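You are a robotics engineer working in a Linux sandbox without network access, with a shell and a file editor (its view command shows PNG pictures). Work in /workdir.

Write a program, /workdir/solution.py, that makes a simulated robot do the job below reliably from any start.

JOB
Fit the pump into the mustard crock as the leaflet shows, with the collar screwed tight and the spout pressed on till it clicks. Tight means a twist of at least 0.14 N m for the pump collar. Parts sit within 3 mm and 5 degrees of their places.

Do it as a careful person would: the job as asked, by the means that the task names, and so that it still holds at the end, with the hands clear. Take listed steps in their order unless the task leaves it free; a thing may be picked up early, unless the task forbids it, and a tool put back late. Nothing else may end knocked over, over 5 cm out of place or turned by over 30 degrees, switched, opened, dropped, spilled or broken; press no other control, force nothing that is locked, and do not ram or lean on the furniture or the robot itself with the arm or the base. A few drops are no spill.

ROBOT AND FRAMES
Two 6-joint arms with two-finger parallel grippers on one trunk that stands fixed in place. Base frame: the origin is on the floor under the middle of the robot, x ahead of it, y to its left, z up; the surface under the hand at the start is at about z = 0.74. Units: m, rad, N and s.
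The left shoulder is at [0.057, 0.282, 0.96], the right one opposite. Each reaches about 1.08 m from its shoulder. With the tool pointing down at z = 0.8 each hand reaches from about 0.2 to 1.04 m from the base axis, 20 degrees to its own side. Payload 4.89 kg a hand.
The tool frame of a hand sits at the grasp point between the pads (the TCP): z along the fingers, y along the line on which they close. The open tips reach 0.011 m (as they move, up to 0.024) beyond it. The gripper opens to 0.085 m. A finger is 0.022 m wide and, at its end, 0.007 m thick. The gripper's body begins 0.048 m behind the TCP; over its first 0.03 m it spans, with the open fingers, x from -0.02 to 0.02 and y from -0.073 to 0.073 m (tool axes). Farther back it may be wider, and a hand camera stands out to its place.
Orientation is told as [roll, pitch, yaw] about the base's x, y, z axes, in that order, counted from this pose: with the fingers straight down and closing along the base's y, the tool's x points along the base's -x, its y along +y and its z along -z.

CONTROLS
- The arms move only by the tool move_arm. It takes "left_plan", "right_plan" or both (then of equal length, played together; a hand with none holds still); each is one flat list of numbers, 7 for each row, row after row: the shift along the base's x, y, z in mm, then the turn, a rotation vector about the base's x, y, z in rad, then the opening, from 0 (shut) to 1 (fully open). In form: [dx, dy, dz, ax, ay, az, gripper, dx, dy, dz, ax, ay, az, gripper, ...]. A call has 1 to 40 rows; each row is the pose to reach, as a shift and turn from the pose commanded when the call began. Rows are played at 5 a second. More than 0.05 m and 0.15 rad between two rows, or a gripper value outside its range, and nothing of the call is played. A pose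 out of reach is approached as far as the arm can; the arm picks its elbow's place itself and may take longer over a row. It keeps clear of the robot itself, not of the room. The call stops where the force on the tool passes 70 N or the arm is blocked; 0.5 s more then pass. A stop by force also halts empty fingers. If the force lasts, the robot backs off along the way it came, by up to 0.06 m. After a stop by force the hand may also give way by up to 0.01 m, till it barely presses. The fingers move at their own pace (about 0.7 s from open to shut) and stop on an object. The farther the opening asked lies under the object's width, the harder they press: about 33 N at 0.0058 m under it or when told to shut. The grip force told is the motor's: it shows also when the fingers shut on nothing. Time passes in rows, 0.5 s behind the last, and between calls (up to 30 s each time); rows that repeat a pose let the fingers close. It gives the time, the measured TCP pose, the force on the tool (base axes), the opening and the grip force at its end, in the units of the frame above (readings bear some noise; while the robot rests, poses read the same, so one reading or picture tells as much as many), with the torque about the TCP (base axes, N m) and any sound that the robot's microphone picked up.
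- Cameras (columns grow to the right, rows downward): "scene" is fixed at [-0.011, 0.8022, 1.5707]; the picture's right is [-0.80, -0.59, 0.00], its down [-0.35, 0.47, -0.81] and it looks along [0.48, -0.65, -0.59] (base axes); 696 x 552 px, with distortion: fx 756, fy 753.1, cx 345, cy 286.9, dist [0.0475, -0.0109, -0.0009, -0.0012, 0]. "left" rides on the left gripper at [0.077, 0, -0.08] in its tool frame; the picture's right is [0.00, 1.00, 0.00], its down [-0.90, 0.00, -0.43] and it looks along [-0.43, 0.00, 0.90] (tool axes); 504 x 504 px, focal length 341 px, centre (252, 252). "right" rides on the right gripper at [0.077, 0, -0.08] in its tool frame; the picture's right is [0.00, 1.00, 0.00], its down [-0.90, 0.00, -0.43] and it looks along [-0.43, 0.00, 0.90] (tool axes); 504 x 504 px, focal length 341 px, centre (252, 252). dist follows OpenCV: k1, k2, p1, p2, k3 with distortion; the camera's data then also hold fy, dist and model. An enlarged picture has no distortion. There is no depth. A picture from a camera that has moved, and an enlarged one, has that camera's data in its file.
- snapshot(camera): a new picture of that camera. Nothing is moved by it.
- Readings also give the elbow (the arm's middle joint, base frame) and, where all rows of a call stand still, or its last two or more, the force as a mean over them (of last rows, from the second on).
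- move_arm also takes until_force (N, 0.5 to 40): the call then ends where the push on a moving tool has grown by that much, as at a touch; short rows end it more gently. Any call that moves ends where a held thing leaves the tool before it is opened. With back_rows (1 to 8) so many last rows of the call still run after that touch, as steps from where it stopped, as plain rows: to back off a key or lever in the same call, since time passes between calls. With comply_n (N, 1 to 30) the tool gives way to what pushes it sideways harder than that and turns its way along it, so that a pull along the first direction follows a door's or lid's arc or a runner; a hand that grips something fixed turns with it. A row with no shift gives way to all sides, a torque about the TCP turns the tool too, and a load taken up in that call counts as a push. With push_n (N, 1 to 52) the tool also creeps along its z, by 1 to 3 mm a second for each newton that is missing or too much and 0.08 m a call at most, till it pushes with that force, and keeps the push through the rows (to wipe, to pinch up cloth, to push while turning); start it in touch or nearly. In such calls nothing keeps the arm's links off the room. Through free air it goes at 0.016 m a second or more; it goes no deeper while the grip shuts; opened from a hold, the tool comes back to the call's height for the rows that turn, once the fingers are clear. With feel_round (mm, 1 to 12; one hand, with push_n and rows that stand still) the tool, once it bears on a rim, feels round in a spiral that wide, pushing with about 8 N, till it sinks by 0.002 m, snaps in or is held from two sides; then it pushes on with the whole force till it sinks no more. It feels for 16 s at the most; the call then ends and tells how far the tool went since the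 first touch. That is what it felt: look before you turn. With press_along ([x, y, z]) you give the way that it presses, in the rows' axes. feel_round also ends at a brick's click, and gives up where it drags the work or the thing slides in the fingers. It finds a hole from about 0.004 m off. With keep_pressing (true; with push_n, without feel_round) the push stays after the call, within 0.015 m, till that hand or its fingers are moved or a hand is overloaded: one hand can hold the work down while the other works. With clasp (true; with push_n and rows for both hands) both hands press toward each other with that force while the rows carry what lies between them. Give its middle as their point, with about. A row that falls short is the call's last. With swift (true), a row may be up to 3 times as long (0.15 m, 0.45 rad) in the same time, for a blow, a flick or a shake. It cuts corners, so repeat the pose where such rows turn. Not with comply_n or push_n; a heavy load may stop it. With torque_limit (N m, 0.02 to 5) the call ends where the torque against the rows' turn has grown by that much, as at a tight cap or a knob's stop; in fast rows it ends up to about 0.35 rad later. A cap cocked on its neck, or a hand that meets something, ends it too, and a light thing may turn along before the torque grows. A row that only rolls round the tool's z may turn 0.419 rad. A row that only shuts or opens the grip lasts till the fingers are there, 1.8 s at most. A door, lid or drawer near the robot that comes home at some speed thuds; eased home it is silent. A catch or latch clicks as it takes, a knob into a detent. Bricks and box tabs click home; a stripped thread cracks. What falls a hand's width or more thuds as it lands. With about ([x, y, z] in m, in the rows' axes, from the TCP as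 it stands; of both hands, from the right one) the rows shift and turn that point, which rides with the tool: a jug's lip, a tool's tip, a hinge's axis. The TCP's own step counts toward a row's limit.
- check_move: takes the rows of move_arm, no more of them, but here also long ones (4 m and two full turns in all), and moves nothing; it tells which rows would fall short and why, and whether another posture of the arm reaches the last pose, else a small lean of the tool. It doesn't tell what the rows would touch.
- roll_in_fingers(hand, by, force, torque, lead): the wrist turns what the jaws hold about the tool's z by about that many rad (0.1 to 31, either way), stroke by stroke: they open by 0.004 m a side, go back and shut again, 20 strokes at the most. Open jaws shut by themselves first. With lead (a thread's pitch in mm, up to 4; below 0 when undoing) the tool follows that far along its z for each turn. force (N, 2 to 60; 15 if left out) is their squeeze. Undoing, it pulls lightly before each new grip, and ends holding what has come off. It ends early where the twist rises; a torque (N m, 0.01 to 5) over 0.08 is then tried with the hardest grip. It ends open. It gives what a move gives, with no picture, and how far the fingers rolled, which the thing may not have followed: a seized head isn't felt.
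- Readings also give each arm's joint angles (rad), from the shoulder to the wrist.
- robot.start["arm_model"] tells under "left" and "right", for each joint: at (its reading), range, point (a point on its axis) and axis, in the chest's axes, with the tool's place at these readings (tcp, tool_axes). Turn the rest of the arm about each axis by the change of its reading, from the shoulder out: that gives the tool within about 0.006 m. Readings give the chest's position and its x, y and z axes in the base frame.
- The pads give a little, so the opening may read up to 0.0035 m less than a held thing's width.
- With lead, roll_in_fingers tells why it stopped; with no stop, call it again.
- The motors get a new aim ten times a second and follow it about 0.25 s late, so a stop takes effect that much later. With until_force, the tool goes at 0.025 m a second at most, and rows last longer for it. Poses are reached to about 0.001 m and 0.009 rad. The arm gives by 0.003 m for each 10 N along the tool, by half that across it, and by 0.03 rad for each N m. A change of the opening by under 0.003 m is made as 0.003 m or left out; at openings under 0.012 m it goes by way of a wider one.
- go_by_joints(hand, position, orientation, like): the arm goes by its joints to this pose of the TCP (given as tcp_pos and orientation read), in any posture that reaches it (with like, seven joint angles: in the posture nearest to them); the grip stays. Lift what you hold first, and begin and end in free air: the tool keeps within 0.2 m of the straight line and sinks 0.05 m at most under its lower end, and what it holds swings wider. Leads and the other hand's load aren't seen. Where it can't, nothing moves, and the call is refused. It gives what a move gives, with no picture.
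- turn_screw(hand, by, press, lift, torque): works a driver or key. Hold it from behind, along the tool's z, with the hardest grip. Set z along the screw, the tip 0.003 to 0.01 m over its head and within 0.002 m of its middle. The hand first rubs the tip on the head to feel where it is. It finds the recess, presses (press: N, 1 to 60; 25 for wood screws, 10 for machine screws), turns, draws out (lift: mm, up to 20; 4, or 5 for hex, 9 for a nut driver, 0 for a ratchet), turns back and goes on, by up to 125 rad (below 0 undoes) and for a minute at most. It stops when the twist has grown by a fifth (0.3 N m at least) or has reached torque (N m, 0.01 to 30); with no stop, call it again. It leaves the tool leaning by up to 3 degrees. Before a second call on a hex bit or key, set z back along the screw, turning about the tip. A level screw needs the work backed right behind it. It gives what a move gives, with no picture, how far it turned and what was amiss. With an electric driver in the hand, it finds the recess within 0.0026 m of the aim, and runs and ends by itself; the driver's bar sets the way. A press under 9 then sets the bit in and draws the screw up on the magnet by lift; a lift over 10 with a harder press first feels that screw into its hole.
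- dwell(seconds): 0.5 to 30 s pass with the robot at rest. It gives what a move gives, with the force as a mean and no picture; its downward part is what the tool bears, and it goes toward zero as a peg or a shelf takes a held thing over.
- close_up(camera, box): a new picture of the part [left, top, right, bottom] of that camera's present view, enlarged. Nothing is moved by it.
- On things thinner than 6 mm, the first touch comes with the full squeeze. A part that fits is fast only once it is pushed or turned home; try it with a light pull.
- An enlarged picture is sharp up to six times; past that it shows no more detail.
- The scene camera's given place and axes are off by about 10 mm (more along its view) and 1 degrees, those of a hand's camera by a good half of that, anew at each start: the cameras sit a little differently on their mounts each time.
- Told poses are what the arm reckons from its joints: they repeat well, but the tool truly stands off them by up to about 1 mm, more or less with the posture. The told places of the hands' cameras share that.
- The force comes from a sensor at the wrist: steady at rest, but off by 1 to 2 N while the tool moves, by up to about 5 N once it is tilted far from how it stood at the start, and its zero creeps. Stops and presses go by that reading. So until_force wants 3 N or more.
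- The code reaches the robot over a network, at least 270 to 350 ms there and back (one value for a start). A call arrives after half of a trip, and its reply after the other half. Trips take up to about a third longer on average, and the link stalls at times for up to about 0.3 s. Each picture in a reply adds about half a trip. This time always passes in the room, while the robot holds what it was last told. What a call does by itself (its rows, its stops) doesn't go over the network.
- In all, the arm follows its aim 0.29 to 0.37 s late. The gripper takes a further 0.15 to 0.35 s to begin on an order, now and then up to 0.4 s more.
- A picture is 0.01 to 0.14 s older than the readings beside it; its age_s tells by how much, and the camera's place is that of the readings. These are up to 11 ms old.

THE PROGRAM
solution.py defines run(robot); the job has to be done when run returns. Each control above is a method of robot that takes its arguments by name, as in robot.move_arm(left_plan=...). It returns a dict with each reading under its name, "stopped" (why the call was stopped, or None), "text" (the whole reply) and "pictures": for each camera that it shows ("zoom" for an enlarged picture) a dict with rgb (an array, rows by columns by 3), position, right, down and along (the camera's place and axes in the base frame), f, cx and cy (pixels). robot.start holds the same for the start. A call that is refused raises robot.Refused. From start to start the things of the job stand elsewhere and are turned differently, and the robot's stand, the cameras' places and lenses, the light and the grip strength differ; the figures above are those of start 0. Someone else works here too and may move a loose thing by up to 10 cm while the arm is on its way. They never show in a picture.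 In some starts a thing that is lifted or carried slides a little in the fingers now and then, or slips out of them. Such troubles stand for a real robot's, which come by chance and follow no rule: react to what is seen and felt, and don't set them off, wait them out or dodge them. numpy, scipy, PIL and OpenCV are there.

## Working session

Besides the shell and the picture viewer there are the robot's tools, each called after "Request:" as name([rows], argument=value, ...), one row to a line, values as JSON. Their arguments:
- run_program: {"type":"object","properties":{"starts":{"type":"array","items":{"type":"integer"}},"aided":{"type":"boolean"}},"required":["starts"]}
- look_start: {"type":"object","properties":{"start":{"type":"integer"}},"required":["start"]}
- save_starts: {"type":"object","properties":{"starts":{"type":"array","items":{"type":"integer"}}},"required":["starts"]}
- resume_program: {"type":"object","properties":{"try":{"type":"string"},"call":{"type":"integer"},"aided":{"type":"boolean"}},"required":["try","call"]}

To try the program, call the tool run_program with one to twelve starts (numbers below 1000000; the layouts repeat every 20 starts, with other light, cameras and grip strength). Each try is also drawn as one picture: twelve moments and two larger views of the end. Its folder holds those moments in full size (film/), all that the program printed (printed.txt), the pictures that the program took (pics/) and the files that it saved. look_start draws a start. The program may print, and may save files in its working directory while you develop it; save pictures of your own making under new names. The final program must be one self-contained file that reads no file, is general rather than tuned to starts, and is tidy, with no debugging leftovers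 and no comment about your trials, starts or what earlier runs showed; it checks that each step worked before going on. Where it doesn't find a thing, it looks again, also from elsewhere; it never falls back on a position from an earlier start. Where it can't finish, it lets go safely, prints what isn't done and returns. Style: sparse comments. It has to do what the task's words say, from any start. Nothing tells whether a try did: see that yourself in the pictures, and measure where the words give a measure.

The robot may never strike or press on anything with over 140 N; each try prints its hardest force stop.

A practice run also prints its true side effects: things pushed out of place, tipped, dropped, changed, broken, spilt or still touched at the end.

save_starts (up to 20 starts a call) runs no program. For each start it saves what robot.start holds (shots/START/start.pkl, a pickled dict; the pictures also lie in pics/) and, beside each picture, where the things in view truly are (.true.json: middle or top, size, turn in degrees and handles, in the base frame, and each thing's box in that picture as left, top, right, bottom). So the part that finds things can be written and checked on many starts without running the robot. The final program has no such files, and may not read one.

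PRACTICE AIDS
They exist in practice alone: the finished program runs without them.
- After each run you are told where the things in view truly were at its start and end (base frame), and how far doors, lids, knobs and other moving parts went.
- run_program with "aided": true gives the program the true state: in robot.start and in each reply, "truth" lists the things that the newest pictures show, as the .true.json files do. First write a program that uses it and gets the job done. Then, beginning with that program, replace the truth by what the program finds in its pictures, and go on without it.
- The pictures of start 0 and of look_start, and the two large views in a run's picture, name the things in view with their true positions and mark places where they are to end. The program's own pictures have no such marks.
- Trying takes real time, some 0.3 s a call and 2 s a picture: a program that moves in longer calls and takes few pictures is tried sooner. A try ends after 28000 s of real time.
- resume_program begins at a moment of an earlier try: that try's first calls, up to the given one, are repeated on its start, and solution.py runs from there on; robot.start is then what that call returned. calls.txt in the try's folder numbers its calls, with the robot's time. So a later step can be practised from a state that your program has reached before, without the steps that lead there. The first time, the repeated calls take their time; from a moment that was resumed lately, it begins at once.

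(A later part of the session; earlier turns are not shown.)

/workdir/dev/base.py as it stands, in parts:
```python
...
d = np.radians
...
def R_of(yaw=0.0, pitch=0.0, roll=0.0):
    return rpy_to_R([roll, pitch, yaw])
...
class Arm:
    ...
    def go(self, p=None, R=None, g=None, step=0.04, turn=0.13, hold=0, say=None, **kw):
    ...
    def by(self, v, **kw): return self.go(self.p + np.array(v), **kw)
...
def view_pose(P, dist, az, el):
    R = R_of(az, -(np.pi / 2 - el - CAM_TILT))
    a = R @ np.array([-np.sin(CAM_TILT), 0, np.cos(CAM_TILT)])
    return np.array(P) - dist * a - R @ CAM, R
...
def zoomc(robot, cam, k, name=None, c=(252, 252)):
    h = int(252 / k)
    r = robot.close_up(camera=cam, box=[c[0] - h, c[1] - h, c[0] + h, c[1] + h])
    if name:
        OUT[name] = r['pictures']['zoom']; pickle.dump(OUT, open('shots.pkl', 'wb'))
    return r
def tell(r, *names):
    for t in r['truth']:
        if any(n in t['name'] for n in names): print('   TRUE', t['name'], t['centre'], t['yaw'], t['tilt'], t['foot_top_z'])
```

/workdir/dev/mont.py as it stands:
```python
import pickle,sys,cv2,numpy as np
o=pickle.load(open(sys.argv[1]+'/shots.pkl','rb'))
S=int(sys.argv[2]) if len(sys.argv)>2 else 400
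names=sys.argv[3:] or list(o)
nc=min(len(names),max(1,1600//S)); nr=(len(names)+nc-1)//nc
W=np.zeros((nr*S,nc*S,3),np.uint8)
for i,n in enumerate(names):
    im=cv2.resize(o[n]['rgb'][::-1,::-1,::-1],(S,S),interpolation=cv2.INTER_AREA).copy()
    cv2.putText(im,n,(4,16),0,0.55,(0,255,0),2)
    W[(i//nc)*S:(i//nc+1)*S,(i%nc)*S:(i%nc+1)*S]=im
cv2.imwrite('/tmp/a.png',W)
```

Request:
resume_program(try="004_start0", call=55, aided=true)

```text
start 0: the program ran to its end; ended at 248 s after 25 calls; force stops 0; side effects: none; picture: runs/005_start0/film.png
truly, at the start (base frame, m): pump barrel middle [0.657, 0.18, 0.805], turned 132.0 degrees; valve ball middle [0.532, 0.125, 0.767], turned -90.0 degrees; pump plunger middle [0.526, 0.229, 0.798], turned -143.0 degrees; pump collar middle [0.638, -0.191, 0.769], turned 14.0 degrees; pump spout middle [0.509, -0.21, 0.767], turned 101.0 degrees; mustard crock middle [0.592, -0.015, 0.809], turned -90.0 degrees; blue prep board middle [0.592, -0.015, 0.771], turned -90.0 degrees
truly, at the end (base frame, m): pump barrel middle [0.592, -0.014, 0.828], turned 120.0 degrees; valve ball middle [0.592, -0.014, 0.81], turned -105.0 degrees; pump plunger middle [0.592, -0.015, 0.873], turned -158.0 degrees; pump collar middle [0.592, -0.014, 0.872], turned 4.0 degrees; pump spout middle [0.509, -0.21, 0.767], turned 101.0 degrees; mustard crock middle [0.592, -0.014, 0.809], turned -102.0 degrees; blue prep board middle [0.592, -0.015, 0.771], turned -90.0 degrees; mustard pump leaflet middle [0.853, 0.009, 0.873], turned -89.0 degrees
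's line, as far along as the tool got clock: 132.0 | stopped in row 18 (right hand): the force on the tool changed by as much as was asked; the commanded pose now lies on the row's line, as far along as the tool got
   TRUE pump plunger [0.592, -0.015, 0.873] -146.0 0 [0.827, 0.919]
   TRUE pump collar [0.592, -0.015, 0.881] 14.0 0 [0.863, 0.898]
tcp_pos=[0.5919, -0.0151, 0.8854] orientation=[0.005, 0.0, 0.007] force=[-0.3, -0.2, 0.5] ft_torque=[0.03, -0.05, 0.01] finger_gap=0.0699 gripper_force=0.0 stop=None clock: 162.3 | fingers rolled: 6.283 | strokes: 4
   TRUE pump barrel [0.592, -0.015, 0.828] 132.0 0 [0.775, 0.882]
   TRUE pump plunger [0.592, -0.015, 0.873] -146.0 0 [0.827, 0.919]
   TRUE pump collar [0.592, -0.015, 0.878] 14.0 0 [0.86, 0.895]
   TRUE mustard crock [0.592, -0.015, 0.809] -90.0 0 [0.752, 0.867]
tcp_pos=[0.5921, -0.0153, 0.883] orientation=[0.023, 0.003, 0.017] force=[-0.6, -0.5, 0.3] ft_torque=[0.08, -0.08, 0.01] finger_gap=0.0699 gripper_force=0.0 stop=None clock: 193.2 | fingers rolled: 6.283 | strokes: 4
   TRUE pump barrel [0.592, -0.015, 0.828] 132.0 0 [0.775, 0.882]
   TRUE pump plunger [0.592, -0.015, 0.873] -146.0 0 [0.827, 0.919]
   TRUE pump collar [0.592, -0.015, 0.875] 15.0 0 [0.857, 0.892]
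   TRUE mustard crock [0.592, -0.015, 0.809] -90.0 0 [0.752, 0.867]
tcp_pos=[0.5921, -0.0149, 0.8813] orientation=[0.014, -0.005, 0.009] force=[0.0, -0.7, 0.0] ft_torque=[0.1, 0.0, 0.02] finger_gap=0.0699 gripper_force=0.0 stop=the twist at the wrist rose to the torque asked for clock: 233.2 | fingers rolled: 5.428 | strokes: 5 | stopped: the twist at the wrist rose to the torque asked for
   TRUE pump barrel [0.592, -0.015, 0.828] 128.0 0 [0.775, 0.882]
   TRUE pump plunger [0.592, -0.015, 0.873] -150.0 0 [0.827, 0.919]
   TRUE pump collar [0.592, -0.015, 0.872] 13.0 0 [0.854, 0.889]
   TRUE mustard crock [0.592, -0.015, 0.809] -94.0 0 [0.752, 0.867]
tcp_pos=[0.5921, -0.0146, 0.8815] orientation=[0.013, -0.007, -0.133] force=[0.1, -0.5, 0.0] ft_torque=[0.07, 0.02, 0.01] finger_gap=0.0699 gripper_force=0.0 stop=the twist at the wrist rose to the torque asked for clock: 247.0 | fingers rolled: 0.0 | strokes: 2 | stopped: the twist at the wrist rose to the torque asked for
   TRUE pump barrel [0.592, -0.014, 0.828] 120.0 0 [0.775, 0.882]
   TRUE pump plunger [0.592, -0.015, 0.873] -158.0 0 [0.827, 0.919]
   TRUE pump collar [0.592, -0.014, 0.872] 4.0 0 [0.854, 0.889]
   TRUE mustard crock [0.592, -0.014, 0.809] -102.0 0 [0.752, 0.867]
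```

```bash
cd /workdir; head -8 runs/005_start0/printed.txt | cut -c1-260; python3 dev/mont.py runs/005_start0 320
```

```text
at collar [ 0.638 -0.191  0.777] tcp_pos=[0.6383, -0.1909, 0.7771] orientation=[-0.002, 0.0, -0.002] force=[-0.5, -0.9, 0.5] ft_torque=[0.13, -0.06, 0.01] finger_gap=0.0851 gripper_force=0.0 stop=None clock: 117.3
grip [ 0.638 -0.191  0.777] tcp_pos=[0.6383, -0.1909, 0.7771] orientation=[-0.002, 0.0, -0.002] force=[-0.6, -0.9, 0.6] ft_torque=[0.13, -0.08, 0.02] finger_gap=0.056 gripper_force=32.5 stop=None clock: 119.7
lift [ 0.638 -0.191  0.99 ] tcp_pos=[0.638, -0.191, 0.9901] orientation=[-0.002, 0.0, -0.002] force=[-0.5, -0.5, -0.5] ft_torque=[0.07, -0.08, 0.0] finger_gap=0.056 gripper_force=32.7 stop=None clock: 122.3
   TRUE pump collar [0.638, -0.191, 0.982] 14.0 0 [0.965, 1.0]
   TRUE pump collar [0.592, -0.015, 0.943] 14.0 0 [0.925, 0.96]
insert [ 0.592 -0.015  0.87 ] tcp_pos=[0.5922, -0.0148, 0.8881] orientation=[-0.004, 0.0, -0.002] force=[-0.2, -0.7, 1.5] ft_torque=[0.07, -0.05, 0.0] finger_gap=0.056 gripper_force=33.1 stop=stopped in row 18 (right hand): the force on the tool changed by as 
   TRUE pump plunger [0.592, -0.015, 0.873] -146.0 0 [0.827, 0.919]
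   TRUE pump collar [0.592, -0.015, 0.881] 14.0 0 [0.863, 0.898]
```

View /tmp/a.png

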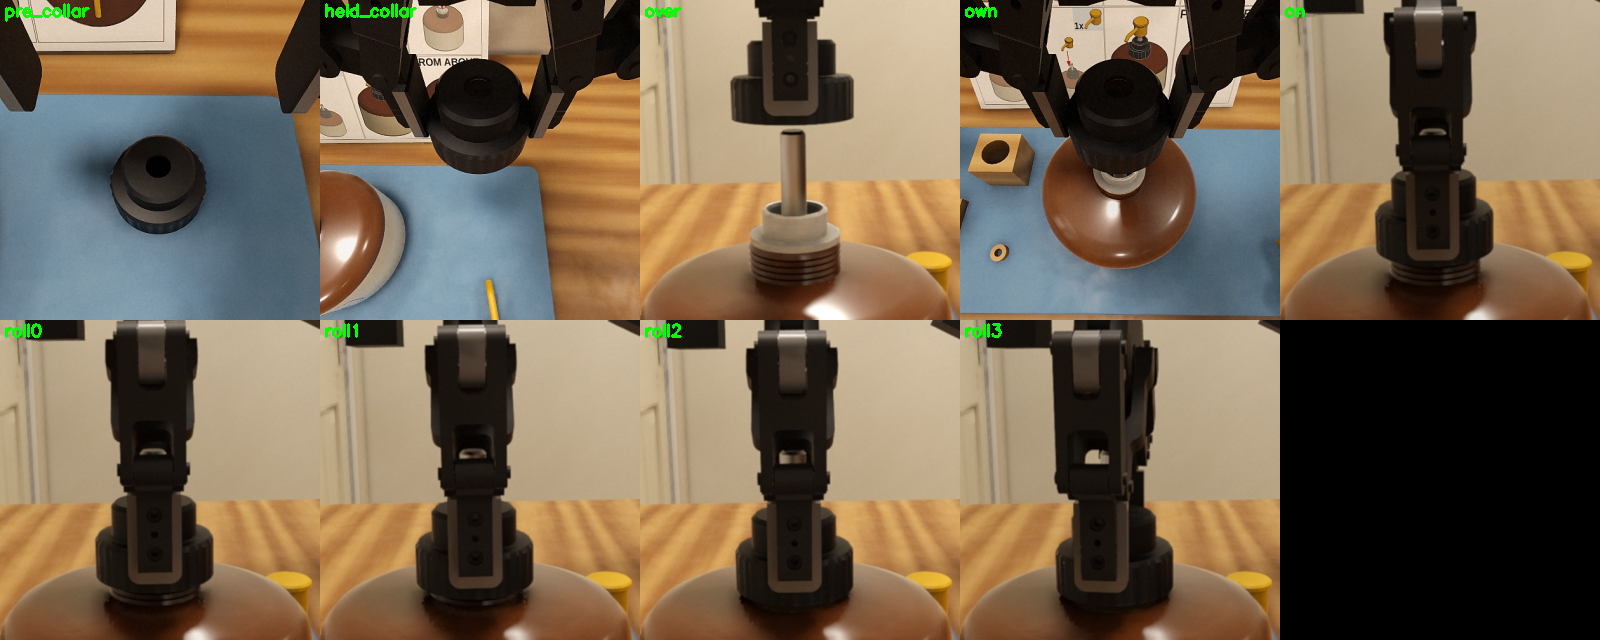

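```bash
cd /workdir && tail -12 runs/005_start0/calls.txt; cat dev/base.py > solution.py; cat >> solution.py <<'EOF'

def run(robot):
    L, Rr = Arm(robot, 'left'), Arm(robot, 'right')
    N = np.array([0.592, -0.015, 0.867])
    def yaws(r):
        return [(t['name'][-6:], t['yaw'], t['centre']) for t in r['truth'] if t['name'] in ('pump collar', 'mustard crock')]
    z = 0.880
    Rr.go([N[0], N[1], z], R_of(2.4), 0.8, hold=2, turn=0.14, say='wound')
    Rr.go(g=0.0, hold=3, say='grip')
    yaw = 2.4
    for k in range(4):
        yaw -= 1.2; z -= 0.003 * 1.2 / 6.283
        r = Rr.go([N[0], N[1], z], R_of(yaw), hold=3, say='turn', turn=0.14); print(yaws(r))
    Rr.go(g=0.8, hold=2, say='open')
    Rr.go(R=R_of(0), turn=0.14);  Rr.go(R=R_of(1.5), turn=0.14, hold=3, say='wound'); yaw = 1.5
    Rr.go(g=0.0, hold=3, say='grip')
    yaw -= 0.5
    r = Rr.go([N[0], N[1], z], R_of(yaw), hold=3, say='turn'); print(yaws(r))
    for k in range(24):
        yaw -= 0.05; z -= 0.003 * 0.05 / 6.283
        r = Rr.go([N[0], N[1], z], R_of(yaw), hold=3); print(round(yaw, 2), r['right_orientation'], r['right_force'], r['right_ft_torque'], yaws(r))
EOF
```

```text
69 126.9 s close_up
70 127.4 s close_up
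71 132.0 s move_arm
72 132.3 s close_up
73 162.3 s roll_in_fingers
74 162.6 s close_up
75 193.2 s roll_in_fingers
76 193.5 s close_up
77 233.2 s roll_in_fingers
78 233.5 s close_up
79 247.0 s roll_in_fingers
80 247.3 s close_up
```

Request:
resume_program(try="005_start0", call=76, aided=true)

```text
start 0: the program ran to its end; ended at 273 s after 35 calls; force stops 0; side effects: pump collar is still touched; picture: runs/006_start0/film.png
truly, at the start (base frame, m): pump barrel middle [0.657, 0.18, 0.805], turned 132.0 degrees; valve ball middle [0.532, 0.125, 0.767], turned -90.0 degrees; pump plunger middle [0.526, 0.229, 0.798], turned -143.0 degrees; pump collar middle [0.638, -0.191, 0.769], turned 14.0 degrees; pump spout middle [0.509, -0.21, 0.767], turned 101.0 degrees; mustard crock middle [0.592, -0.015, 0.809], turned -90.0 degrees; blue prep board middle [0.592, -0.015, 0.771], turned -90.0 degrees
truly, at the end (base frame, m): pump barrel middle [0.592, -0.015, 0.828], turned 123.0 degrees; pump plunger middle [0.592, -0.015, 0.873], turned -155.0 degrees; pump collar middle [0.592, -0.015, 0.872], turned 5.0 degrees; pump spout middle [0.509, -0.21, 0.767], turned 101.0 degrees; mustard crock middle [0.592, -0.015, 0.809], turned -99.0 degrees; blue prep board middle [0.592, -0.015, 0.771], turned -90.0 degrees; mustard pump leaflet middle [0.853, 0.009, 0.873], turned -89.0 degrees
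.592, -0.015, 0.872]), (' crock', -90.0, [0.592, -0.015, 0.809])]
0.55 [-0.002, -0.003, 0.551] [-0.1, -0.8, 0.0] [0.1, -0.01, 0.03] [('collar', 46.0, [0.592, -0.015, 0.872]), (' crock', -90.0, [0.592, -0.015, 0.809])]
0.5 [-0.002, -0.003, 0.504] [-0.4, -1.0, -0.5] [0.12, -0.04, 0.04] [('collar', 43.0, [0.592, -0.015, 0.872]), (' crock', -90.0, [0.592, -0.015, 0.809])]
0.45 [-0.002, -0.003, 0.45] [-0.5, -0.5, 0.1] [0.05, -0.06, 0.03] [('collar', 40.0, [0.592, -0.015, 0.872]), (' crock', -90.0, [0.592, -0.015, 0.809])]
0.4 [-0.002, -0.003, 0.407] [-0.3, -0.8, 0.0] [0.1, -0.04, 0.08] [('collar', 38.0, [0.592, -0.015, 0.872]), (' crock', -90.0, [0.592, -0.015, 0.809])]
0.35 [-0.002, -0.004, 0.354] [-0.2, -1.1, 0.0] [0.14, -0.01, 0.09] [('collar', 35.0, [0.592, -0.015, 0.872]), (' crock', -90.0, [0.592, -0.015, 0.809])]
0.3 [-0.002, -0.003, 0.305] [-0.2, -0.8, 0.4] [0.09, -0.02, 0.13] [('collar', 32.0, [0.592, -0.015, 0.872]), (' crock', -90.0, [0.592, -0.015, 0.809])]
0.25 [-0.002, -0.004, 0.256] [0.5, -1.0, 0.1] [0.11, 0.07, 0.14] [('collar', 29.0, [0.592, -0.015, 0.872]), (' crock', -90.0, [0.592, -0.015, 0.809])]
0.2 [-0.002, -0.003, 0.204] [-0.6, -1.4, 0.4] [0.17, -0.09, 0.2] [('collar', 26.0, [0.592, -0.015, 0.872]), (' crock', -90.0, [0.592, -0.015, 0.809])]
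0.15 [-0.002, -0.003, 0.155] [-0.3, -0.8, 0.2] [0.09, -0.05, 0.2] [('collar', 23.0, [0.592, -0.015, 0.872]), (' crock', -90.0, [0.592, -0.015, 0.809])]
0.1 [-0.002, -0.004, 0.108] [-0.5, -0.9, 0.2] [0.09, -0.07, 0.23] [('collar', 21.0, [0.592, -0.015, 0.872]), (' crock', -90.0, [0.592, -0.015, 0.809])]
0.05 [-0.002, -0.004, 0.061] [-0.2, -1.0, 0.2] [0.11, -0.03, 0.25] [('collar', 18.0, [0.592, -0.015, 0.872]), (' crock', -90.0, [0.592, -0.015, 0.809])]
-0.0 [-0.002, -0.004, 0.012] [-0.1, -1.0, 0.1] [0.11, -0.02, 0.25] [('collar', 15.0, [0.592, -0.015, 0.872]), (' crock', -90.0, [0.592, -0.015, 0.809])]
-0.05 [-0.002, -0.004, -0.032] [0.0, -1.1, 0.5] [0.12, 0.0, 0.56] [('collar', 13.0, [0.592, -0.015, 0.872]), (' crock', -91.0, [0.592, -0.015, 0.809])]
-0.1 [-0.004, -0.002, -0.079] [0.1, -1.4, 0.0] [0.12, 0.06, 0.57] [('collar', 10.0, [0.592, -0.015, 0.872]), (' crock', -93.0, [0.592, -0.015, 0.809])]
-0.15 [-0.005, -0.002, -0.131] [-0.6, -1.4, 0.3] [0.12, -0.02, 0.52] [('collar', 7.0, [0.592, -0.015, 0.872]), (' crock', -96.0, [0.592, -0.015, 0.809])]
-0.2 [-0.006, -0.002, -0.178] [0.3, -1.0, 0.1] [0.16, 0.04, 0.49] [('collar', 5.0, [0.592, -0.015, 0.872]), (' crock', -99.0, [0.592, -0.015, 0.809])]
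```

```bash
cd /workdir; cut -c1-220 runs/006_start0/printed.txt | sed 's/tcp_pos=//; s/orientation=//; s/finger_//'
```

```text
wound [ 0.592 -0.015  0.88 ] [0.5919, -0.0146, 0.88] [-0.002, -0.007, 2.402] force=[-0.3, -0.7, 0.3] ft_torque=[0.11, -0.05, 0.01] gap=0.0699 gripper_force=0.1 stop=None clock: 198.7
grip [ 0.592 -0.015  0.88 ] [0.5918, -0.0147, 0.8801] [0.0, -0.005, 2.4] force=[-0.2, -0.6, 0.2] ft_torque=[0.08, -0.04, 0.0] gap=0.0547 gripper_force=32.5 stop=None clock: 200.9
turn [ 0.592  -0.015   0.8794] [0.592, -0.0146, 0.8796] [0.0, -0.006, 1.204] force=[0.2, -1.1, -0.2] ft_torque=[0.11, 0.0, 0.02] gap=0.0543 gripper_force=32.7 stop=None clock: 204.3
[('collar', -53.0, [0.592, -0.015, 0.874]), (' crock', -90.0, [0.592, -0.015, 0.809])]
turn [ 0.592  -0.015   0.8789] [0.5921, -0.0149, 0.879] [-0.002, -0.004, 0.005] force=[0.0, -0.5, 0.3] ft_torque=[0.04, 0.0, 0.02] gap=0.0543 gripper_force=32.2 stop=None clock: 207.7
[('collar', -122.0, [0.592, -0.015, 0.874]), (' crock', -90.0, [0.592, -0.015, 0.809])]
turn [ 0.592  -0.015   0.8783] [0.592, -0.015, 0.8785] [-0.002, -0.003, -1.196] force=[-0.4, -0.7, 0.6] ft_torque=[0.1, -0.04, 0.02] gap=0.0543 gripper_force=32.6 stop=None clock: 211.1
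[('collar', 169.0, [0.592, -0.015, 0.873]), (' crock', -90.0, [0.592, -0.015, 0.809])]
turn [ 0.592  -0.015   0.8777] [0.5918, -0.015, 0.8779] [-0.001, -0.006, -2.4] force=[-0.8, -0.6, 0.5] ft_torque=[0.1, -0.1, 0.03] gap=0.0543 gripper_force=32.3 stop=None clock: 214.4
[('collar', 100.0, [0.592, -0.015, 0.873]), (' crock', -90.0, [0.592, -0.015, 0.809])]
open [ 0.592  -0.015   0.8777] [0.5917, -0.015, 0.878] [-0.001, -0.006, -2.4] force=[-0.5, -0.7, 0.6] ft_torque=[0.1, -0.08, 0.01] gap=0.0688 gripper_force=0.0 stop=None clock: 216.5
wound [ 0.592  -0.015   0.8777] [0.5919, -0.0147, 0.8777] [0.0, -0.005, 1.5] force=[-0.1, -0.5, 0.3] ft_torque=[0.07, -0.03, 0.02] gap=0.0688 gripper_force=0.0 stop=None clock: 224.9
grip [ 0.592  -0.015   0.8777] [0.5919, -0.0147, 0.8779] [0.0, -0.005, 1.5] force=[-0.1, -0.7, 0.5] ft_torque=[0.09, -0.01, 0.02] gap=0.056 gripper_force=33.1 stop=None clock: 227.3
turn [ 0.592  -0.015   0.8777] [0.592, -0.0147, 0.8777] [0.0, -0.003, 1.0] force=[0.0, -1.0, 0.2] ft_torque=[0.12, -0.02, 0.03] gap=0.056 gripper_force=31.8 stop=None clock: 229.7
[('collar', 72.0, [0.592, -0.015, 0.872]), (' crock', -90.0, [0.592, -0.015, 0.809])]
0.95 [0.0, -0.003, 0.957] [-0.2, -0.8, 0.0] [0.09, -0.02, 0.04] [('collar', 69.0, [0.592, -0.015, 0.872]), (' crock', -90.0, [0.592, -0.015, 0.809])]
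0.9 [0.0, -0.003, 0.9] [0.0, -0.9, 0.6] [0.11, -0.01, 0.04] [('collar', 66.0, [0.592, -0.015, 0.872]), (' crock', -90.0, [0.592, -0.015, 0.809])]
0.85 [0.0, -0.004, 0.854] [-0.3, -0.7, 0.2] [0.07, -0.03, 0.03] [('collar', 63.0, [0.592, -0.015, 0.872]), (' crock', -90.0, [0.592, -0.015, 0.809])]
0.8 [0.0, -0.004, 0.803] [0.2, -0.7, 0.7] [0.09, 0.03, 0.04] [('collar', 60.0, [0.592, -0.015, 0.872]), (' crock', -90.0, [0.592, -0.015, 0.809])]
0.75 [0.0, -0.003, 0.749] [-0.1, -0.6, 0.4] [0.06, -0.02, 0.04] [('collar', 57.0, [0.592, -0.015, 0.872]), (' crock', -90.0, [0.592, -0.015, 0.809])]
0.7 [-0.001, -0.003, 0.705] [-0.1, -0.3, 0.5] [0.03, -0.02, 0.03] [('collar', 55.0, [0.592, -0.015, 0.872]), (' crock', -90.0, [0.592, -0.015, 0.809])]
0.65 [-0.002, -0.003, 0.653] [0.0, -0.7, -0.1] [0.07, 0.0, 0.03] [('collar', 52.0, [0.592, -0.015, 0.872]), (' crock', -90.0, [0.592, -0.015, 0.809])]
0.6 [-0.001, -0.003, 0.606] [0.0, -0.6, 0.2] [0.08, -0.02, 0.04] [('collar', 49.0, [0.592, -0.015, 0.872]), (' crock', -90.0, [0.592, -0.015, 0.809])]
0.55 [-0.002, -0.003, 0.551] [-0.1, -0.8, 0.0] [0.1, -0.01, 0.03] [('collar', 46.0, [0.592, -0.015, 0.872]), (' crock', -90.0, [0.592, -0.015, 0.809])]
0.5 [-0.002, -0.003, 0.504] [-0.4, -1.0, -0.5] [0.12, -0.04, 0.04] [('collar', 43.0, [0.592, -0.015, 0.872]), (' crock', -90.0, [0.592, -0.015, 0.809])]
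0.45 [-0.002, -0.003, 0.45] [-0.5, -0.5, 0.1] [0.05, -0.06, 0.03] [('collar', 40.0, [0.592, -0.015, 0.872]), (' crock', -90.0, [0.592, -0.015, 0.809])]
0.4 [-0.002, -0.003, 0.407] [-0.3, -0.8, 0.0] [0.1, -0.04, 0.08] [('collar', 38.0, [0.592, -0.015, 0.872]), (' crock', -90.0, [0.592, -0.015, 0.809])]
0.35 [-0.002, -0.004, 0.354] [-0.2, -1.1, 0.0] [0.14, -0.01, 0.09] [('collar', 35.0, [0.592, -0.015, 0.872]), (' crock', -90.0, [0.592, -0.015, 0.809])]
0.3 [-0.002, -0.003, 0.305] [-0.2, -0.8, 0.4] [0.09, -0.02, 0.13] [('collar', 32.0, [0.592, -0.015, 0.872]), (' crock', -90.0, [0.592, -0.015, 0.809])]
0.25 [-0.002, -0.004, 0.256] [0.5, -1.0, 0.1] [0.11, 0.07, 0.14] [('collar', 29.0, [0.592, -0.015, 0.872]), (' crock', -90.0, [0.592, -0.015, 0.809])]
0.2 [-0.002, -0.003, 0.204] [-0.6, -1.4, 0.4] [0.17, -0.09, 0.2] [('collar', 26.0, [0.592, -0.015, 0.872]), (' crock', -90.0, [0.592, -0.015, 0.809])]
0.15 [-0.002, -0.003, 0.155] [-0.3, -0.8, 0.2] [0.09, -0.05, 0.2] [('collar', 23.0, [0.592, -0.015, 0.872]), (' crock', -90.0, [0.592, -0.015, 0.809])]
0.1 [-0.002, -0.004, 0.108] [-0.5, -0.9, 0.2] [0.09, -0.07, 0.23] [('collar', 21.0, [0.592, -0.015, 0.872]), (' crock', -90.0, [0.592, -0.015, 0.809])]
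0.05 [-0.002, -0.004, 0.061] [-0.2, -1.0, 0.2] [0.11, -0.03, 0.25] [('collar', 18.0, [0.592, -0.015, 0.872]), (' crock', -90.0, [0.592, -0.015, 0.809])]
-0.0 [-0.002, -0.004, 0.012] [-0.1, -1.0, 0.1] [0.11, -0.02, 0.25] [('collar', 15.0, [0.592, -0.015, 0.872]), (' crock', -90.0, [0.592, -0.015, 0.809])]
-0.05 [-0.002, -0.004, -0.032] [0.0, -1.1, 0.5] [0.12, 0.0, 0.56] [('collar', 13.0, [0.592, -0.015, 0.872]), (' crock', -91.0, [0.592, -0.015, 0.809])]
-0.1 [-0.004, -0.002, -0.079] [0.1, -1.4, 0.0] [0.12, 0.06, 0.57] [('collar', 10.0, [0.592, -0.015, 0.872]), (' crock', -93.0, [0.592, -0.015, 0.809])]
-0.15 [-0.005, -0.002, -0.131] [-0.6, -1.4, 0.3] [0.12, -0.02, 0.52] [('collar', 7.0, [0.592, -0.015, 0.872]), (' crock', -96.0, [0.592, -0.015, 0.809])]
-0.2 [-0.006, -0.002, -0.178] [0.3, -1.0, 0.1] [0.16, 0.04, 0.49] [('collar', 5.0, [0.592, -0.015, 0.872]), (' crock', -99.0, [0.592, -0.015, 0.809])]
```

```bash
cd /workdir && tail -7 runs/006_start0/calls.txt; cat dev/base.py > solution.py; cat >> solution.py <<'EOF'

def run(robot):
    L, Rr = Arm(robot, 'left'), Arm(robot, 'right')
    N = np.array([0.592, -0.015, 0.867])
    Rr.go(g=0.85, hold=2); Rr.by([0, 0, 0.12])
    B = np.array([0.509, -0.21, 0.767]); noz = d(101 - 90); 
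    B[:2] -= 0.0235 * np.array([np.cos(noz), np.sin(noz)]) * 0
    p, R = view_pose(B, 0.2, 0, d(90)); Rr.go([p[0], p[1], 1.0], R, 1.0); Rr.go(p, hold=2); zoomc(robot, 'right', 2, 'spout_top')
    Rr.go([B[0], B[1], 0.9], R_of(noz), 0.7); Rr.go([B[0], B[1], 0.86], hold=2); zoomc(robot, 'right', 1.5, 'pre')
    Rr.go([B[0], B[1], 0.782 - 0.020 + 0.023], hold=2, step=0.02, say='at spout')
    Rr.go(g=0.0, hold=3, say='grip')
    Rr.go([B[0], B[1], 1.0], hold=2, say='lift'); tell(zoomc(robot, 'right', 1, 'held'), 'spout')
    Rr.go([N[0], N[1], 1.0], R_of(noz+d(-11), 0, d(60)), hold=2); tell(zoomc(robot, 'left', 1, 'under'), 'spout')
    zoomc(robot, 'left', 3, 'under2', (252, 400))
    Rr.go([N[0], N[1], 1.0], R_of(0))
    Rr.go([N[0], N[1], 0.96], hold=2); tell(zoomc(robot, 'left', 2.5, 'over'), 'spout')
    Rr.by([0, 0, -0.04], until_force=4, step=0.003, say='insert'); tell(zoomc(robot, 'left', 2.5, 'on'), 'spout', 'plunger')
    for k in range(14):
        r = Rr.by([0, 0, -0.0012], hold=2, say='press'); tell(r, 'spout', 'plunger')
        if r['right_force'][2] > 30: break
    zoomc(robot, 'left', 2.5, 'pressed')
EOF
```

```text
105 262.3 s move_arm
106 264.1 s move_arm
107 265.9 s move_arm
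108 267.7 s move_arm
109 269.5 s move_arm
110 271.3 s move_arm
111 273.1 s move_arm
```

Request:
resume_program(try="006_start0", call=107, aided=true)

```text
start 0: the program ran to its end; ended at 320 s after 34 calls; force stops 0; side effects: pump plunger is still touched; picture: runs/007_start0/film.png
truly, at the start (base frame, m): pump barrel middle [0.657, 0.18, 0.805], turned 132.0 degrees; valve ball middle [0.532, 0.125, 0.767], turned -90.0 degrees; pump plunger middle [0.526, 0.229, 0.798], turned -143.0 degrees; pump collar middle [0.638, -0.191, 0.769], turned 14.0 degrees; pump spout middle [0.509, -0.21, 0.767], turned 101.0 degrees; mustard crock middle [0.592, -0.015, 0.809], turned -90.0 degrees; blue prep board middle [0.592, -0.015, 0.771], turned -90.0 degrees
truly, at the end (base frame, m): pump plunger middle [0.593, -0.015, 0.873], turned -146.0 degrees; pump collar middle [0.592, -0.015, 0.872], turned 15.0 degrees; pump spout middle [0.586, -0.203, 0.767], turned 114.0 degrees; mustard crock middle [0.592, -0.015, 0.809], turned -90.0 degrees; blue prep board middle [0.592, -0.015, 0.771], turned -90.0 degrees; mustard pump leaflet middle [0.853, 0.009, 0.873], turned -89.0 degrees
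46.0 0 [0.827, 0.919]
   TRUE pump spout [0.586, -0.203, 0.767] 114.0 0 [0.752, 0.782]
press [ 0.5919 -0.0151  0.9398] tcp_pos=[0.5919, -0.015, 0.9421] orientation=[0.003, -0.003, -0.008] force=[-1.9, -2.2, 16.8] ft_torque=[0.1, 0.03, 0.01] finger_gap=0.0 gripper_force=23.5 stop=None clock: 309.9
   TRUE pump plunger [0.592, -0.015, 0.873] -146.0 0 [0.827, 0.919]
   TRUE pump spout [0.586, -0.203, 0.767] 114.0 0 [0.752, 0.782]
press [ 0.5919 -0.0151  0.9386] tcp_pos=[0.5917, -0.0151, 0.942] orientation=[0.003, -0.003, -0.008] force=[-2.4, -2.2, 20.9] ft_torque=[0.09, 0.04, 0.01] finger_gap=0.0 gripper_force=22.8 stop=None clock: 311.5
   TRUE pump plunger [0.592, -0.015, 0.873] -146.0 0 [0.827, 0.919]
   TRUE pump spout [0.586, -0.203, 0.767] 114.0 0 [0.752, 0.782]
press [ 0.5919 -0.0151  0.9374] tcp_pos=[0.5922, -0.0148, 0.9421] orientation=[0.003, -0.006, -0.009] force=[-2.4, -2.6, 23.2] ft_torque=[0.07, 0.07, 0.01] finger_gap=0.0 gripper_force=23.2 stop=None clock: 313.2
   TRUE pump plunger [0.593, -0.015, 0.873] -146.0 1 [0.827, 0.919]
   TRUE pump spout [0.586, -0.203, 0.767] 114.0 0 [0.752, 0.782]
press [ 0.5919 -0.0151  0.9362] tcp_pos=[0.592, -0.015, 0.942] orientation=[0.003, -0.006, -0.009] force=[-2.8, -2.6, 25.2] ft_torque=[0.09, 0.06, 0.0] finger_gap=0.0 gripper_force=23.3 stop=None clock: 314.8
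   TRUE pump plunger [0.592, -0.015, 0.873] -146.0 0 [0.827, 0.919]
   TRUE pump spout [0.586, -0.203, 0.767] 114.0 0 [0.752, 0.782]
press [ 0.5919 -0.0151  0.935 ] tcp_pos=[0.5919, -0.015, 0.942] orientation=[0.005, -0.006, -0.009] force=[-3.0, -2.6, 27.0] ft_torque=[0.08, 0.06, 0.03] finger_gap=0.0 gripper_force=23.2 stop=None clock: 316.4
   TRUE pump plunger [0.592, -0.015, 0.873] -146.0 0 [0.827, 0.919]
   TRUE pump spout [0.586, -0.203, 0.767] 114.0 0 [0.752, 0.782]
press [ 0.5919 -0.015   0.9408] tcp_pos=[0.5926, -0.0145, 0.9422] orientation=[0.003, -0.007, -0.009] force=[-3.3, -3.1, 29.5] ft_torque=[0.07, 0.04, 0.02] finger_gap=0.0 gripper_force=23.0 stop=None clock: 318.0
   TRUE pump plunger [0.593, -0.015, 0.873] -146.0 1 [0.827, 0.919]
   TRUE pump spout [0.586, -0.203, 0.767] 114.0 0 [0.752, 0.782]
press [ 0.5919 -0.015   0.9396] tcp_pos=[0.5926, -0.0146, 0.9421] orientation=[0.005, -0.007, -0.009] force=[-3.7, -3.1, 33.3] ft_torque=[0.06, 0.07, 0.02] finger_gap=0.0 gripper_force=22.4 stop=None clock: 319.6
   TRUE pump plunger [0.593, -0.015, 0.873] -146.0 1 [0.827, 0.919]
   TRUE pump spout [0.586, -0.203, 0.767] 114.0 0 [0.752, 0.782]
```

```bash
cd /workdir; head -12 runs/007_start0/printed.txt | cut -c1-250  | sed 's/tcp_pos=//; s/orientation=//; s/finger_//'; python3 dev/mont.py runs/007_start0 400
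```

```text
at spout [ 0.509 -0.21   0.785] [0.509, -0.2103, 0.785] [0.002, 0.002, 0.183] force=[-0.1, -0.9, 0.2] ft_torque=[0.13, -0.02, 0.01] gap=0.06 gripper_force=0.0 stop=None clock: 280.7
grip [ 0.509 -0.21   0.785] [0.509, -0.2103, 0.785] [0.002, 0.002, 0.183] force=[-0.1, -1.0, 0.4] ft_torque=[0.14, -0.02, 0.02] gap=0.0 gripper_force=25.7 stop=None clock: 283.3
lift [ 0.509 -0.21   1.   ] [0.5085, -0.2102, 1.0003] [-0.002, 0.002, 0.183] force=[-0.3, -0.8, -0.5] ft_torque=[0.11, -0.06, 0.0] gap=0.0 gripper_force=25.9 stop=None clock: 285.9
   TRUE pump spout [0.586, -0.203, 0.767] 114.0 0 [0.752, 0.782]
   TRUE pump spout [0.586, -0.203, 0.767] 114.0 0 [0.752, 0.782]
   TRUE pump spout [0.586, -0.203, 0.767] 114.0 0 [0.752, 0.782]
insert [ 0.592 -0.015  0.92 ] [0.5915, -0.0154, 0.9422] [0.002, 0.002, -0.009] force=[-0.3, -1.1, 1.3] ft_torque=[0.14, -0.03, 0.01] gap=0.0 gripper_force=25.8 stop=stopped in row 9 (right hand): the force on the tool chang
   TRUE pump plunger [0.592, -0.015, 0.873] -146.0 0 [0.827, 0.919]
   TRUE pump spout [0.586, -0.203, 0.767] 114.0 0 [0.752, 0.782]
press [ 0.5915 -0.0154  0.941 ] [0.5915, -0.0154, 0.9422] [0.002, 0.002, -0.009] force=[-0.5, -1.3, 2.8] ft_torque=[0.14, -0.03, 0.01] gap=0.0 gripper_force=23.1 stop=None clock: 300.2
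   TRUE pump plunger [0.592, -0.015, 0.873] -146.0 0 [0.827, 0.919]
   TRUE pump spout [0.586, -0.203, 0.767] 114.0 0 [0.752, 0.782]
```

View /tmp/a.png

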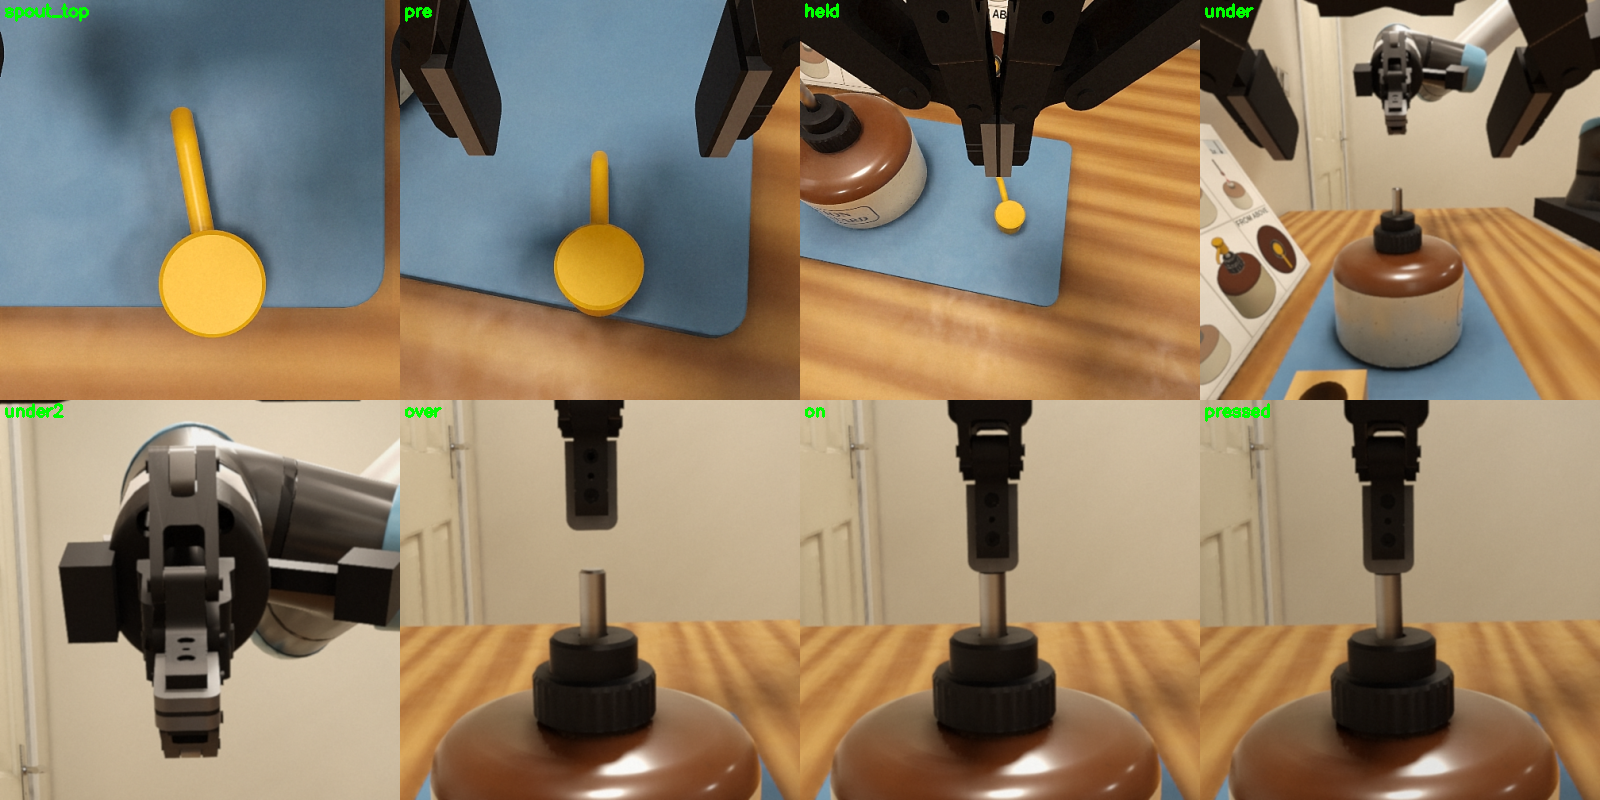

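```bash
cd /workdir && cat dev/base.py > solution.py; cat >> solution.py <<'EOF'

def run(robot):
    L, Rr = Arm(robot, 'left'), Arm(robot, 'right')
    N = np.array([0.592, -0.015, 0.867])
    Rr.go(g=0.85, hold=2); Rr.by([0, 0, 0.12])
    def cap(r):
        t = [t for t in r['truth'] if 'spout' in t['name']][0]
        noz = d(t['yaw'] - 90)
        return np.array(t['centre']) - 0.0235 * np.array([np.cos(noz), np.sin(noz), 0]), noz
    B, noz = cap(robot.start)
    for k in range(3):
        Rr.go([B[0], B[1], 0.98], R_of(noz), 0.7)
        for z in (0.88, 0.86, 0.84, 0.82, 0.80, 0.785):
            r = Rr.go([B[0], B[1], z]); print(z, cap(r))
        B2, noz = cap(zoomc(robot, 'right', 1, f'at{k}'))
        if np.linalg.norm(B2 - B) < 0.003: break
        B = B2; Rr.by([0, 0, 0.1])
    Rr.go(g=0.0, hold=3, say='grip')
    Rr.go([B[0], B[1], 1.0], hold=2, say='lift'); tell(zoomc(robot, 'right', 1, 'held'), 'spout')
    Rr.go([N[0], N[1], 1.0], R_of(0, 0, d(75)), hold=2); tell(zoomc(robot, 'left', 3, 'under2', (252, 400)), 'spout')
    Rr.go([N[0], N[1], 1.0], R_of(0))
    Rr.go([N[0], N[1], 0.96], hold=2); tell(zoomc(robot, 'left', 2.5, 'over'), 'spout')
    Rr.by([0, 0, -0.04], until_force=4, step=0.003, say='insert'); tell(zoomc(robot, 'left', 2.5, 'on'), 'spout', 'plunger')
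    for k in range(14):
        r = Rr.by([0, 0, -0.0012], hold=2); print(r['right_tcp_pos'], r['right_force'], [t['foot_top_z'] for t in r['truth'] if t['name'] in ('pump spout', 'pump plunger')], r['text'].split('\n')[0], [(k, v) for k, v in r.items() if 'sound' in k or 'heard' in k])
        if r['right_force'][2] > 30: break
    print(r['text'])
    zoomc(robot, 'left', 2.5, 'pressed')
EOF
```

```text
(no output)
```

Request:
resume_program(try="006_start0", call=107, aided=true)

```text
start 0: the program ran to its end; ended at 333 s after 44 calls; force stops 0; side effects: pump spout is still touched; picture: runs/008_start0/film.png
truly, at the start (base frame, m): pump barrel middle [0.657, 0.18, 0.805], turned 132.0 degrees; valve ball middle [0.532, 0.125, 0.767], turned -90.0 degrees; pump plunger middle [0.526, 0.229, 0.798], turned -143.0 degrees; pump collar middle [0.638, -0.191, 0.769], turned 14.0 degrees; pump spout middle [0.509, -0.21, 0.767], turned 101.0 degrees; mustard crock middle [0.592, -0.015, 0.809], turned -90.0 degrees; blue prep board middle [0.592, -0.015, 0.771], turned -90.0 degrees
truly, at the end (base frame, m): pump plunger middle [0.593, -0.014, 0.873], turned -146.0 degrees; pump collar middle [0.592, -0.015, 0.872], turned 15.0 degrees; pump spout middle [0.617, -0.014, 0.92], turned 90.0 degrees; mustard crock middle [0.592, -0.015, 0.809], turned -90.0 degrees; blue prep board middle [0.592, -0.015, 0.771], turned -90.0 degrees; mustard pump leaflet middle [0.853, 0.009, 0.873], turned -89.0 degrees
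9397] [-0.2, -1.2, 5.0] [[0.827, 0.919], [0.906, 0.936]] clock: 313.0 []
[0.592, -0.015, 0.9396] [-0.3, -1.6, 7.0] [[0.827, 0.919], [0.906, 0.936]] clock: 314.7 []
[0.5922, -0.0149, 0.9396] [-0.8, -1.8, 11.1] [[0.827, 0.919], [0.906, 0.936]] clock: 316.3 []
[0.592, -0.0151, 0.9395] [-0.3, -1.5, 13.0] [[0.827, 0.919], [0.906, 0.936]] clock: 317.9 []
ODD [ 0.5918 -0.0152  0.9326] tcp_pos=[0.5925, -0.0148, 0.9396] orientation=[0.0, -0.004, -0.011] force=[-1.2, -2.1, 15.2] ft_torque=[0.15, 0.04, 0.01] finger_gap=0.0355 gripper_force=32.9 stop=None clock: 319.5
[0.5925, -0.0148, 0.9396] [-1.2, -2.1, 15.2] [[0.827, 0.919], [0.906, 0.936]] clock: 319.5 []
[0.5924, -0.0149, 0.9395] [-1.1, -1.9, 17.1] [[0.827, 0.919], [0.906, 0.936]] clock: 321.1 []
[0.5924, -0.015, 0.9386] [-1.3, -1.7, 17.1] [[0.827, 0.919], [0.905, 0.935]] clock: 322.7 [('heard', 'snap')]
[0.5924, -0.015, 0.9386] [-1.5, -1.8, 18.8] [[0.827, 0.919], [0.905, 0.935]] clock: 324.3 []
[0.5926, -0.0149, 0.9385] [-1.7, -2.0, 22.8] [[0.827, 0.919], [0.905, 0.935]] clock: 325.9 []
[0.5928, -0.0148, 0.9385] [-2.4, -1.9, 24.9] [[0.827, 0.919], [0.904, 0.935]] clock: 327.5 []
ODD [ 0.5925 -0.0148  0.9324] tcp_pos=[0.5928, -0.0144, 0.9384] orientation=[0.002, -0.009, -0.011] force=[-1.6, -3.0, 26.5] ft_torque=[0.06, 0.03, 0.02] finger_gap=0.0355 gripper_force=32.8 stop=None clock: 329.1
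[0.5928, -0.0144, 0.9384] [-1.6, -3.0, 26.5] [[0.827, 0.919], [0.904, 0.935]] clock: 329.1 []
[0.5927, -0.0146, 0.9384] [-1.3, -2.2, 28.7] [[0.827, 0.919], [0.904, 0.935]] clock: 330.7 []
[0.593, -0.0143, 0.9383] [-2.9, -2.6, 30.6] [[0.827, 0.919], [0.904, 0.935]] clock: 332.3 []
clock: 332.3
left_tcp_pos: [0.5919, 0.1679, 0.9725]
left_orientation: [0.009, -0.918, -1.576]
left_force: [0.3, 1.2, 1.6]
left_mean force: [0.41, 1.35, 1.56]
left_ft_torque: [0.0, 0.0, 0.05]
left_finger_gap: 0.0851
left_gripper_force: 0.0
left_joint angles: [-0.141, 0.251, 0.0, 1.963, 2.039, 0.665, -1.799]
left_elbow: [0.1659, 0.4279, 1.372]
right_tcp_pos: [0.593, -0.0143, 0.9383]
right_orientation: [0.005, -0.011, -0.011]
right_force: [-2.9, -2.6, 30.6]
right_mean force: [-2.97, -2.61, 30.51]
right_ft_torque: [0.17, 0.04, 0.02]
right_finger_gap: 0.0355
right_gripper_force: 32.3
right_joint angles: [0.449, 0.478, 0.0, 1.51, 1.998, 1.571, 0.459]
right_elbow: [0.233, -0.329, 1.3371]
right joints allow a turn about the tool's z of: [2.443, -3.491]
chest position: [-0.0008, 0.0, 0.96]
chest axes: [[1.0, 0.0, 0.0007], [0.0, 1.0, 0.0], [-0.0007, 0.0, 1.0]]
```

```bash
cd /workdir; head -24 runs/008_start0/printed.txt | cut -c1-220  | sed 's/tcp_pos=//; s/orientation=//; s/finger_//'; python3 dev/mont.py runs/008_start0 400
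```

```text
0.88 (array([ 0.48593176, -0.21448401,  0.767     ]), np.float64(0.19198621771937624))
0.86 (array([ 0.48593176, -0.21448401,  0.767     ]), np.float64(0.19198621771937624))
0.84 (array([ 0.54036814, -0.21418218,  0.767     ]), np.float64(0.4014257279586958))
0.82 (array([ 0.56453168, -0.21255831,  0.767     ]), np.float64(0.4188790204786391))
0.8 (array([ 0.56453168, -0.21255831,  0.767     ]), np.float64(0.4188790204786391))
0.785 (array([ 0.56453168, -0.21255831,  0.767     ]), np.float64(0.4188790204786391))
0.88 (array([ 0.56453168, -0.21255831,  0.767     ]), np.float64(0.4188790204786391))
0.86 (array([ 0.56453168, -0.21255831,  0.767     ]), np.float64(0.4188790204786391))
0.84 (array([ 0.56453168, -0.21255831,  0.767     ]), np.float64(0.4188790204786391))
0.82 (array([ 0.56453168, -0.21255831,  0.767     ]), np.float64(0.4188790204786391))
0.8 (array([ 0.56453168, -0.21255831,  0.767     ]), np.float64(0.4188790204786391))
0.785 (array([ 0.56453168, -0.21255831,  0.767     ]), np.float64(0.4188790204786391))
grip [ 0.5645 -0.2126  0.785 ] [0.5643, -0.213, 0.7857] [-0.002, -0.002, 0.407] force=[-0.3, -0.8, 0.9] ft_torque=[0.13, -0.04, 0.01] gap=0.0355 gripper_force=32.9 stop=None clock: 293.9
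lift [ 0.5645 -0.2126  1.    ] [0.5639, -0.2128, 1.0001] [-0.002, -0.002, 0.407] force=[-0.3, -0.6, -0.2] ft_torque=[0.08, -0.05, -0.01] gap=0.0355 gripper_force=32.7 stop=None clock: 296.5
   TRUE pump spout [0.585, -0.203, 0.981] 114.0 0 [0.966, 0.997]
   TRUE pump spout [0.615, 0.003, 0.996] 90.0 75 [0.974, 1.017]
   TRUE pump spout [0.616, -0.015, 0.942] 90.0 0 [0.926, 0.957]
insert [ 0.592 -0.015  0.92 ] [0.5918, -0.0152, 0.9398] [0.0, 0.002, -0.01] force=[0.2, -1.5, 1.6] ft_torque=[0.2, 0.01, 0.0] gap=0.0355 gripper_force=32.5 stop=stopped in row 9 (right hand): t
   TRUE pump plunger [0.592, -0.015, 0.873] -146.0 0 [0.827, 0.919]
   TRUE pump spout [0.616, -0.015, 0.921] 90.0 0 [0.906, 0.936]
[0.5918, -0.0152, 0.9397] [-0.2, -1.4, 2.8] [[0.827, 0.919], [0.906, 0.936]] clock: 311.4 []
[0.5919, -0.0151, 0.9397] [-0.2, -1.2, 5.0] [[0.827, 0.919], [0.906, 0.936]] clock: 313.0 []
[0.592, -0.015, 0.9396] [-0.3, -1.6, 7.0] [[0.827, 0.919], [0.906, 0.936]] clock: 314.7 []
[0.5922, -0.0149, 0.9396] [-0.8, -1.8, 11.1] [[0.827, 0.919], [0.906, 0.936]] clock: 316.3 []
```

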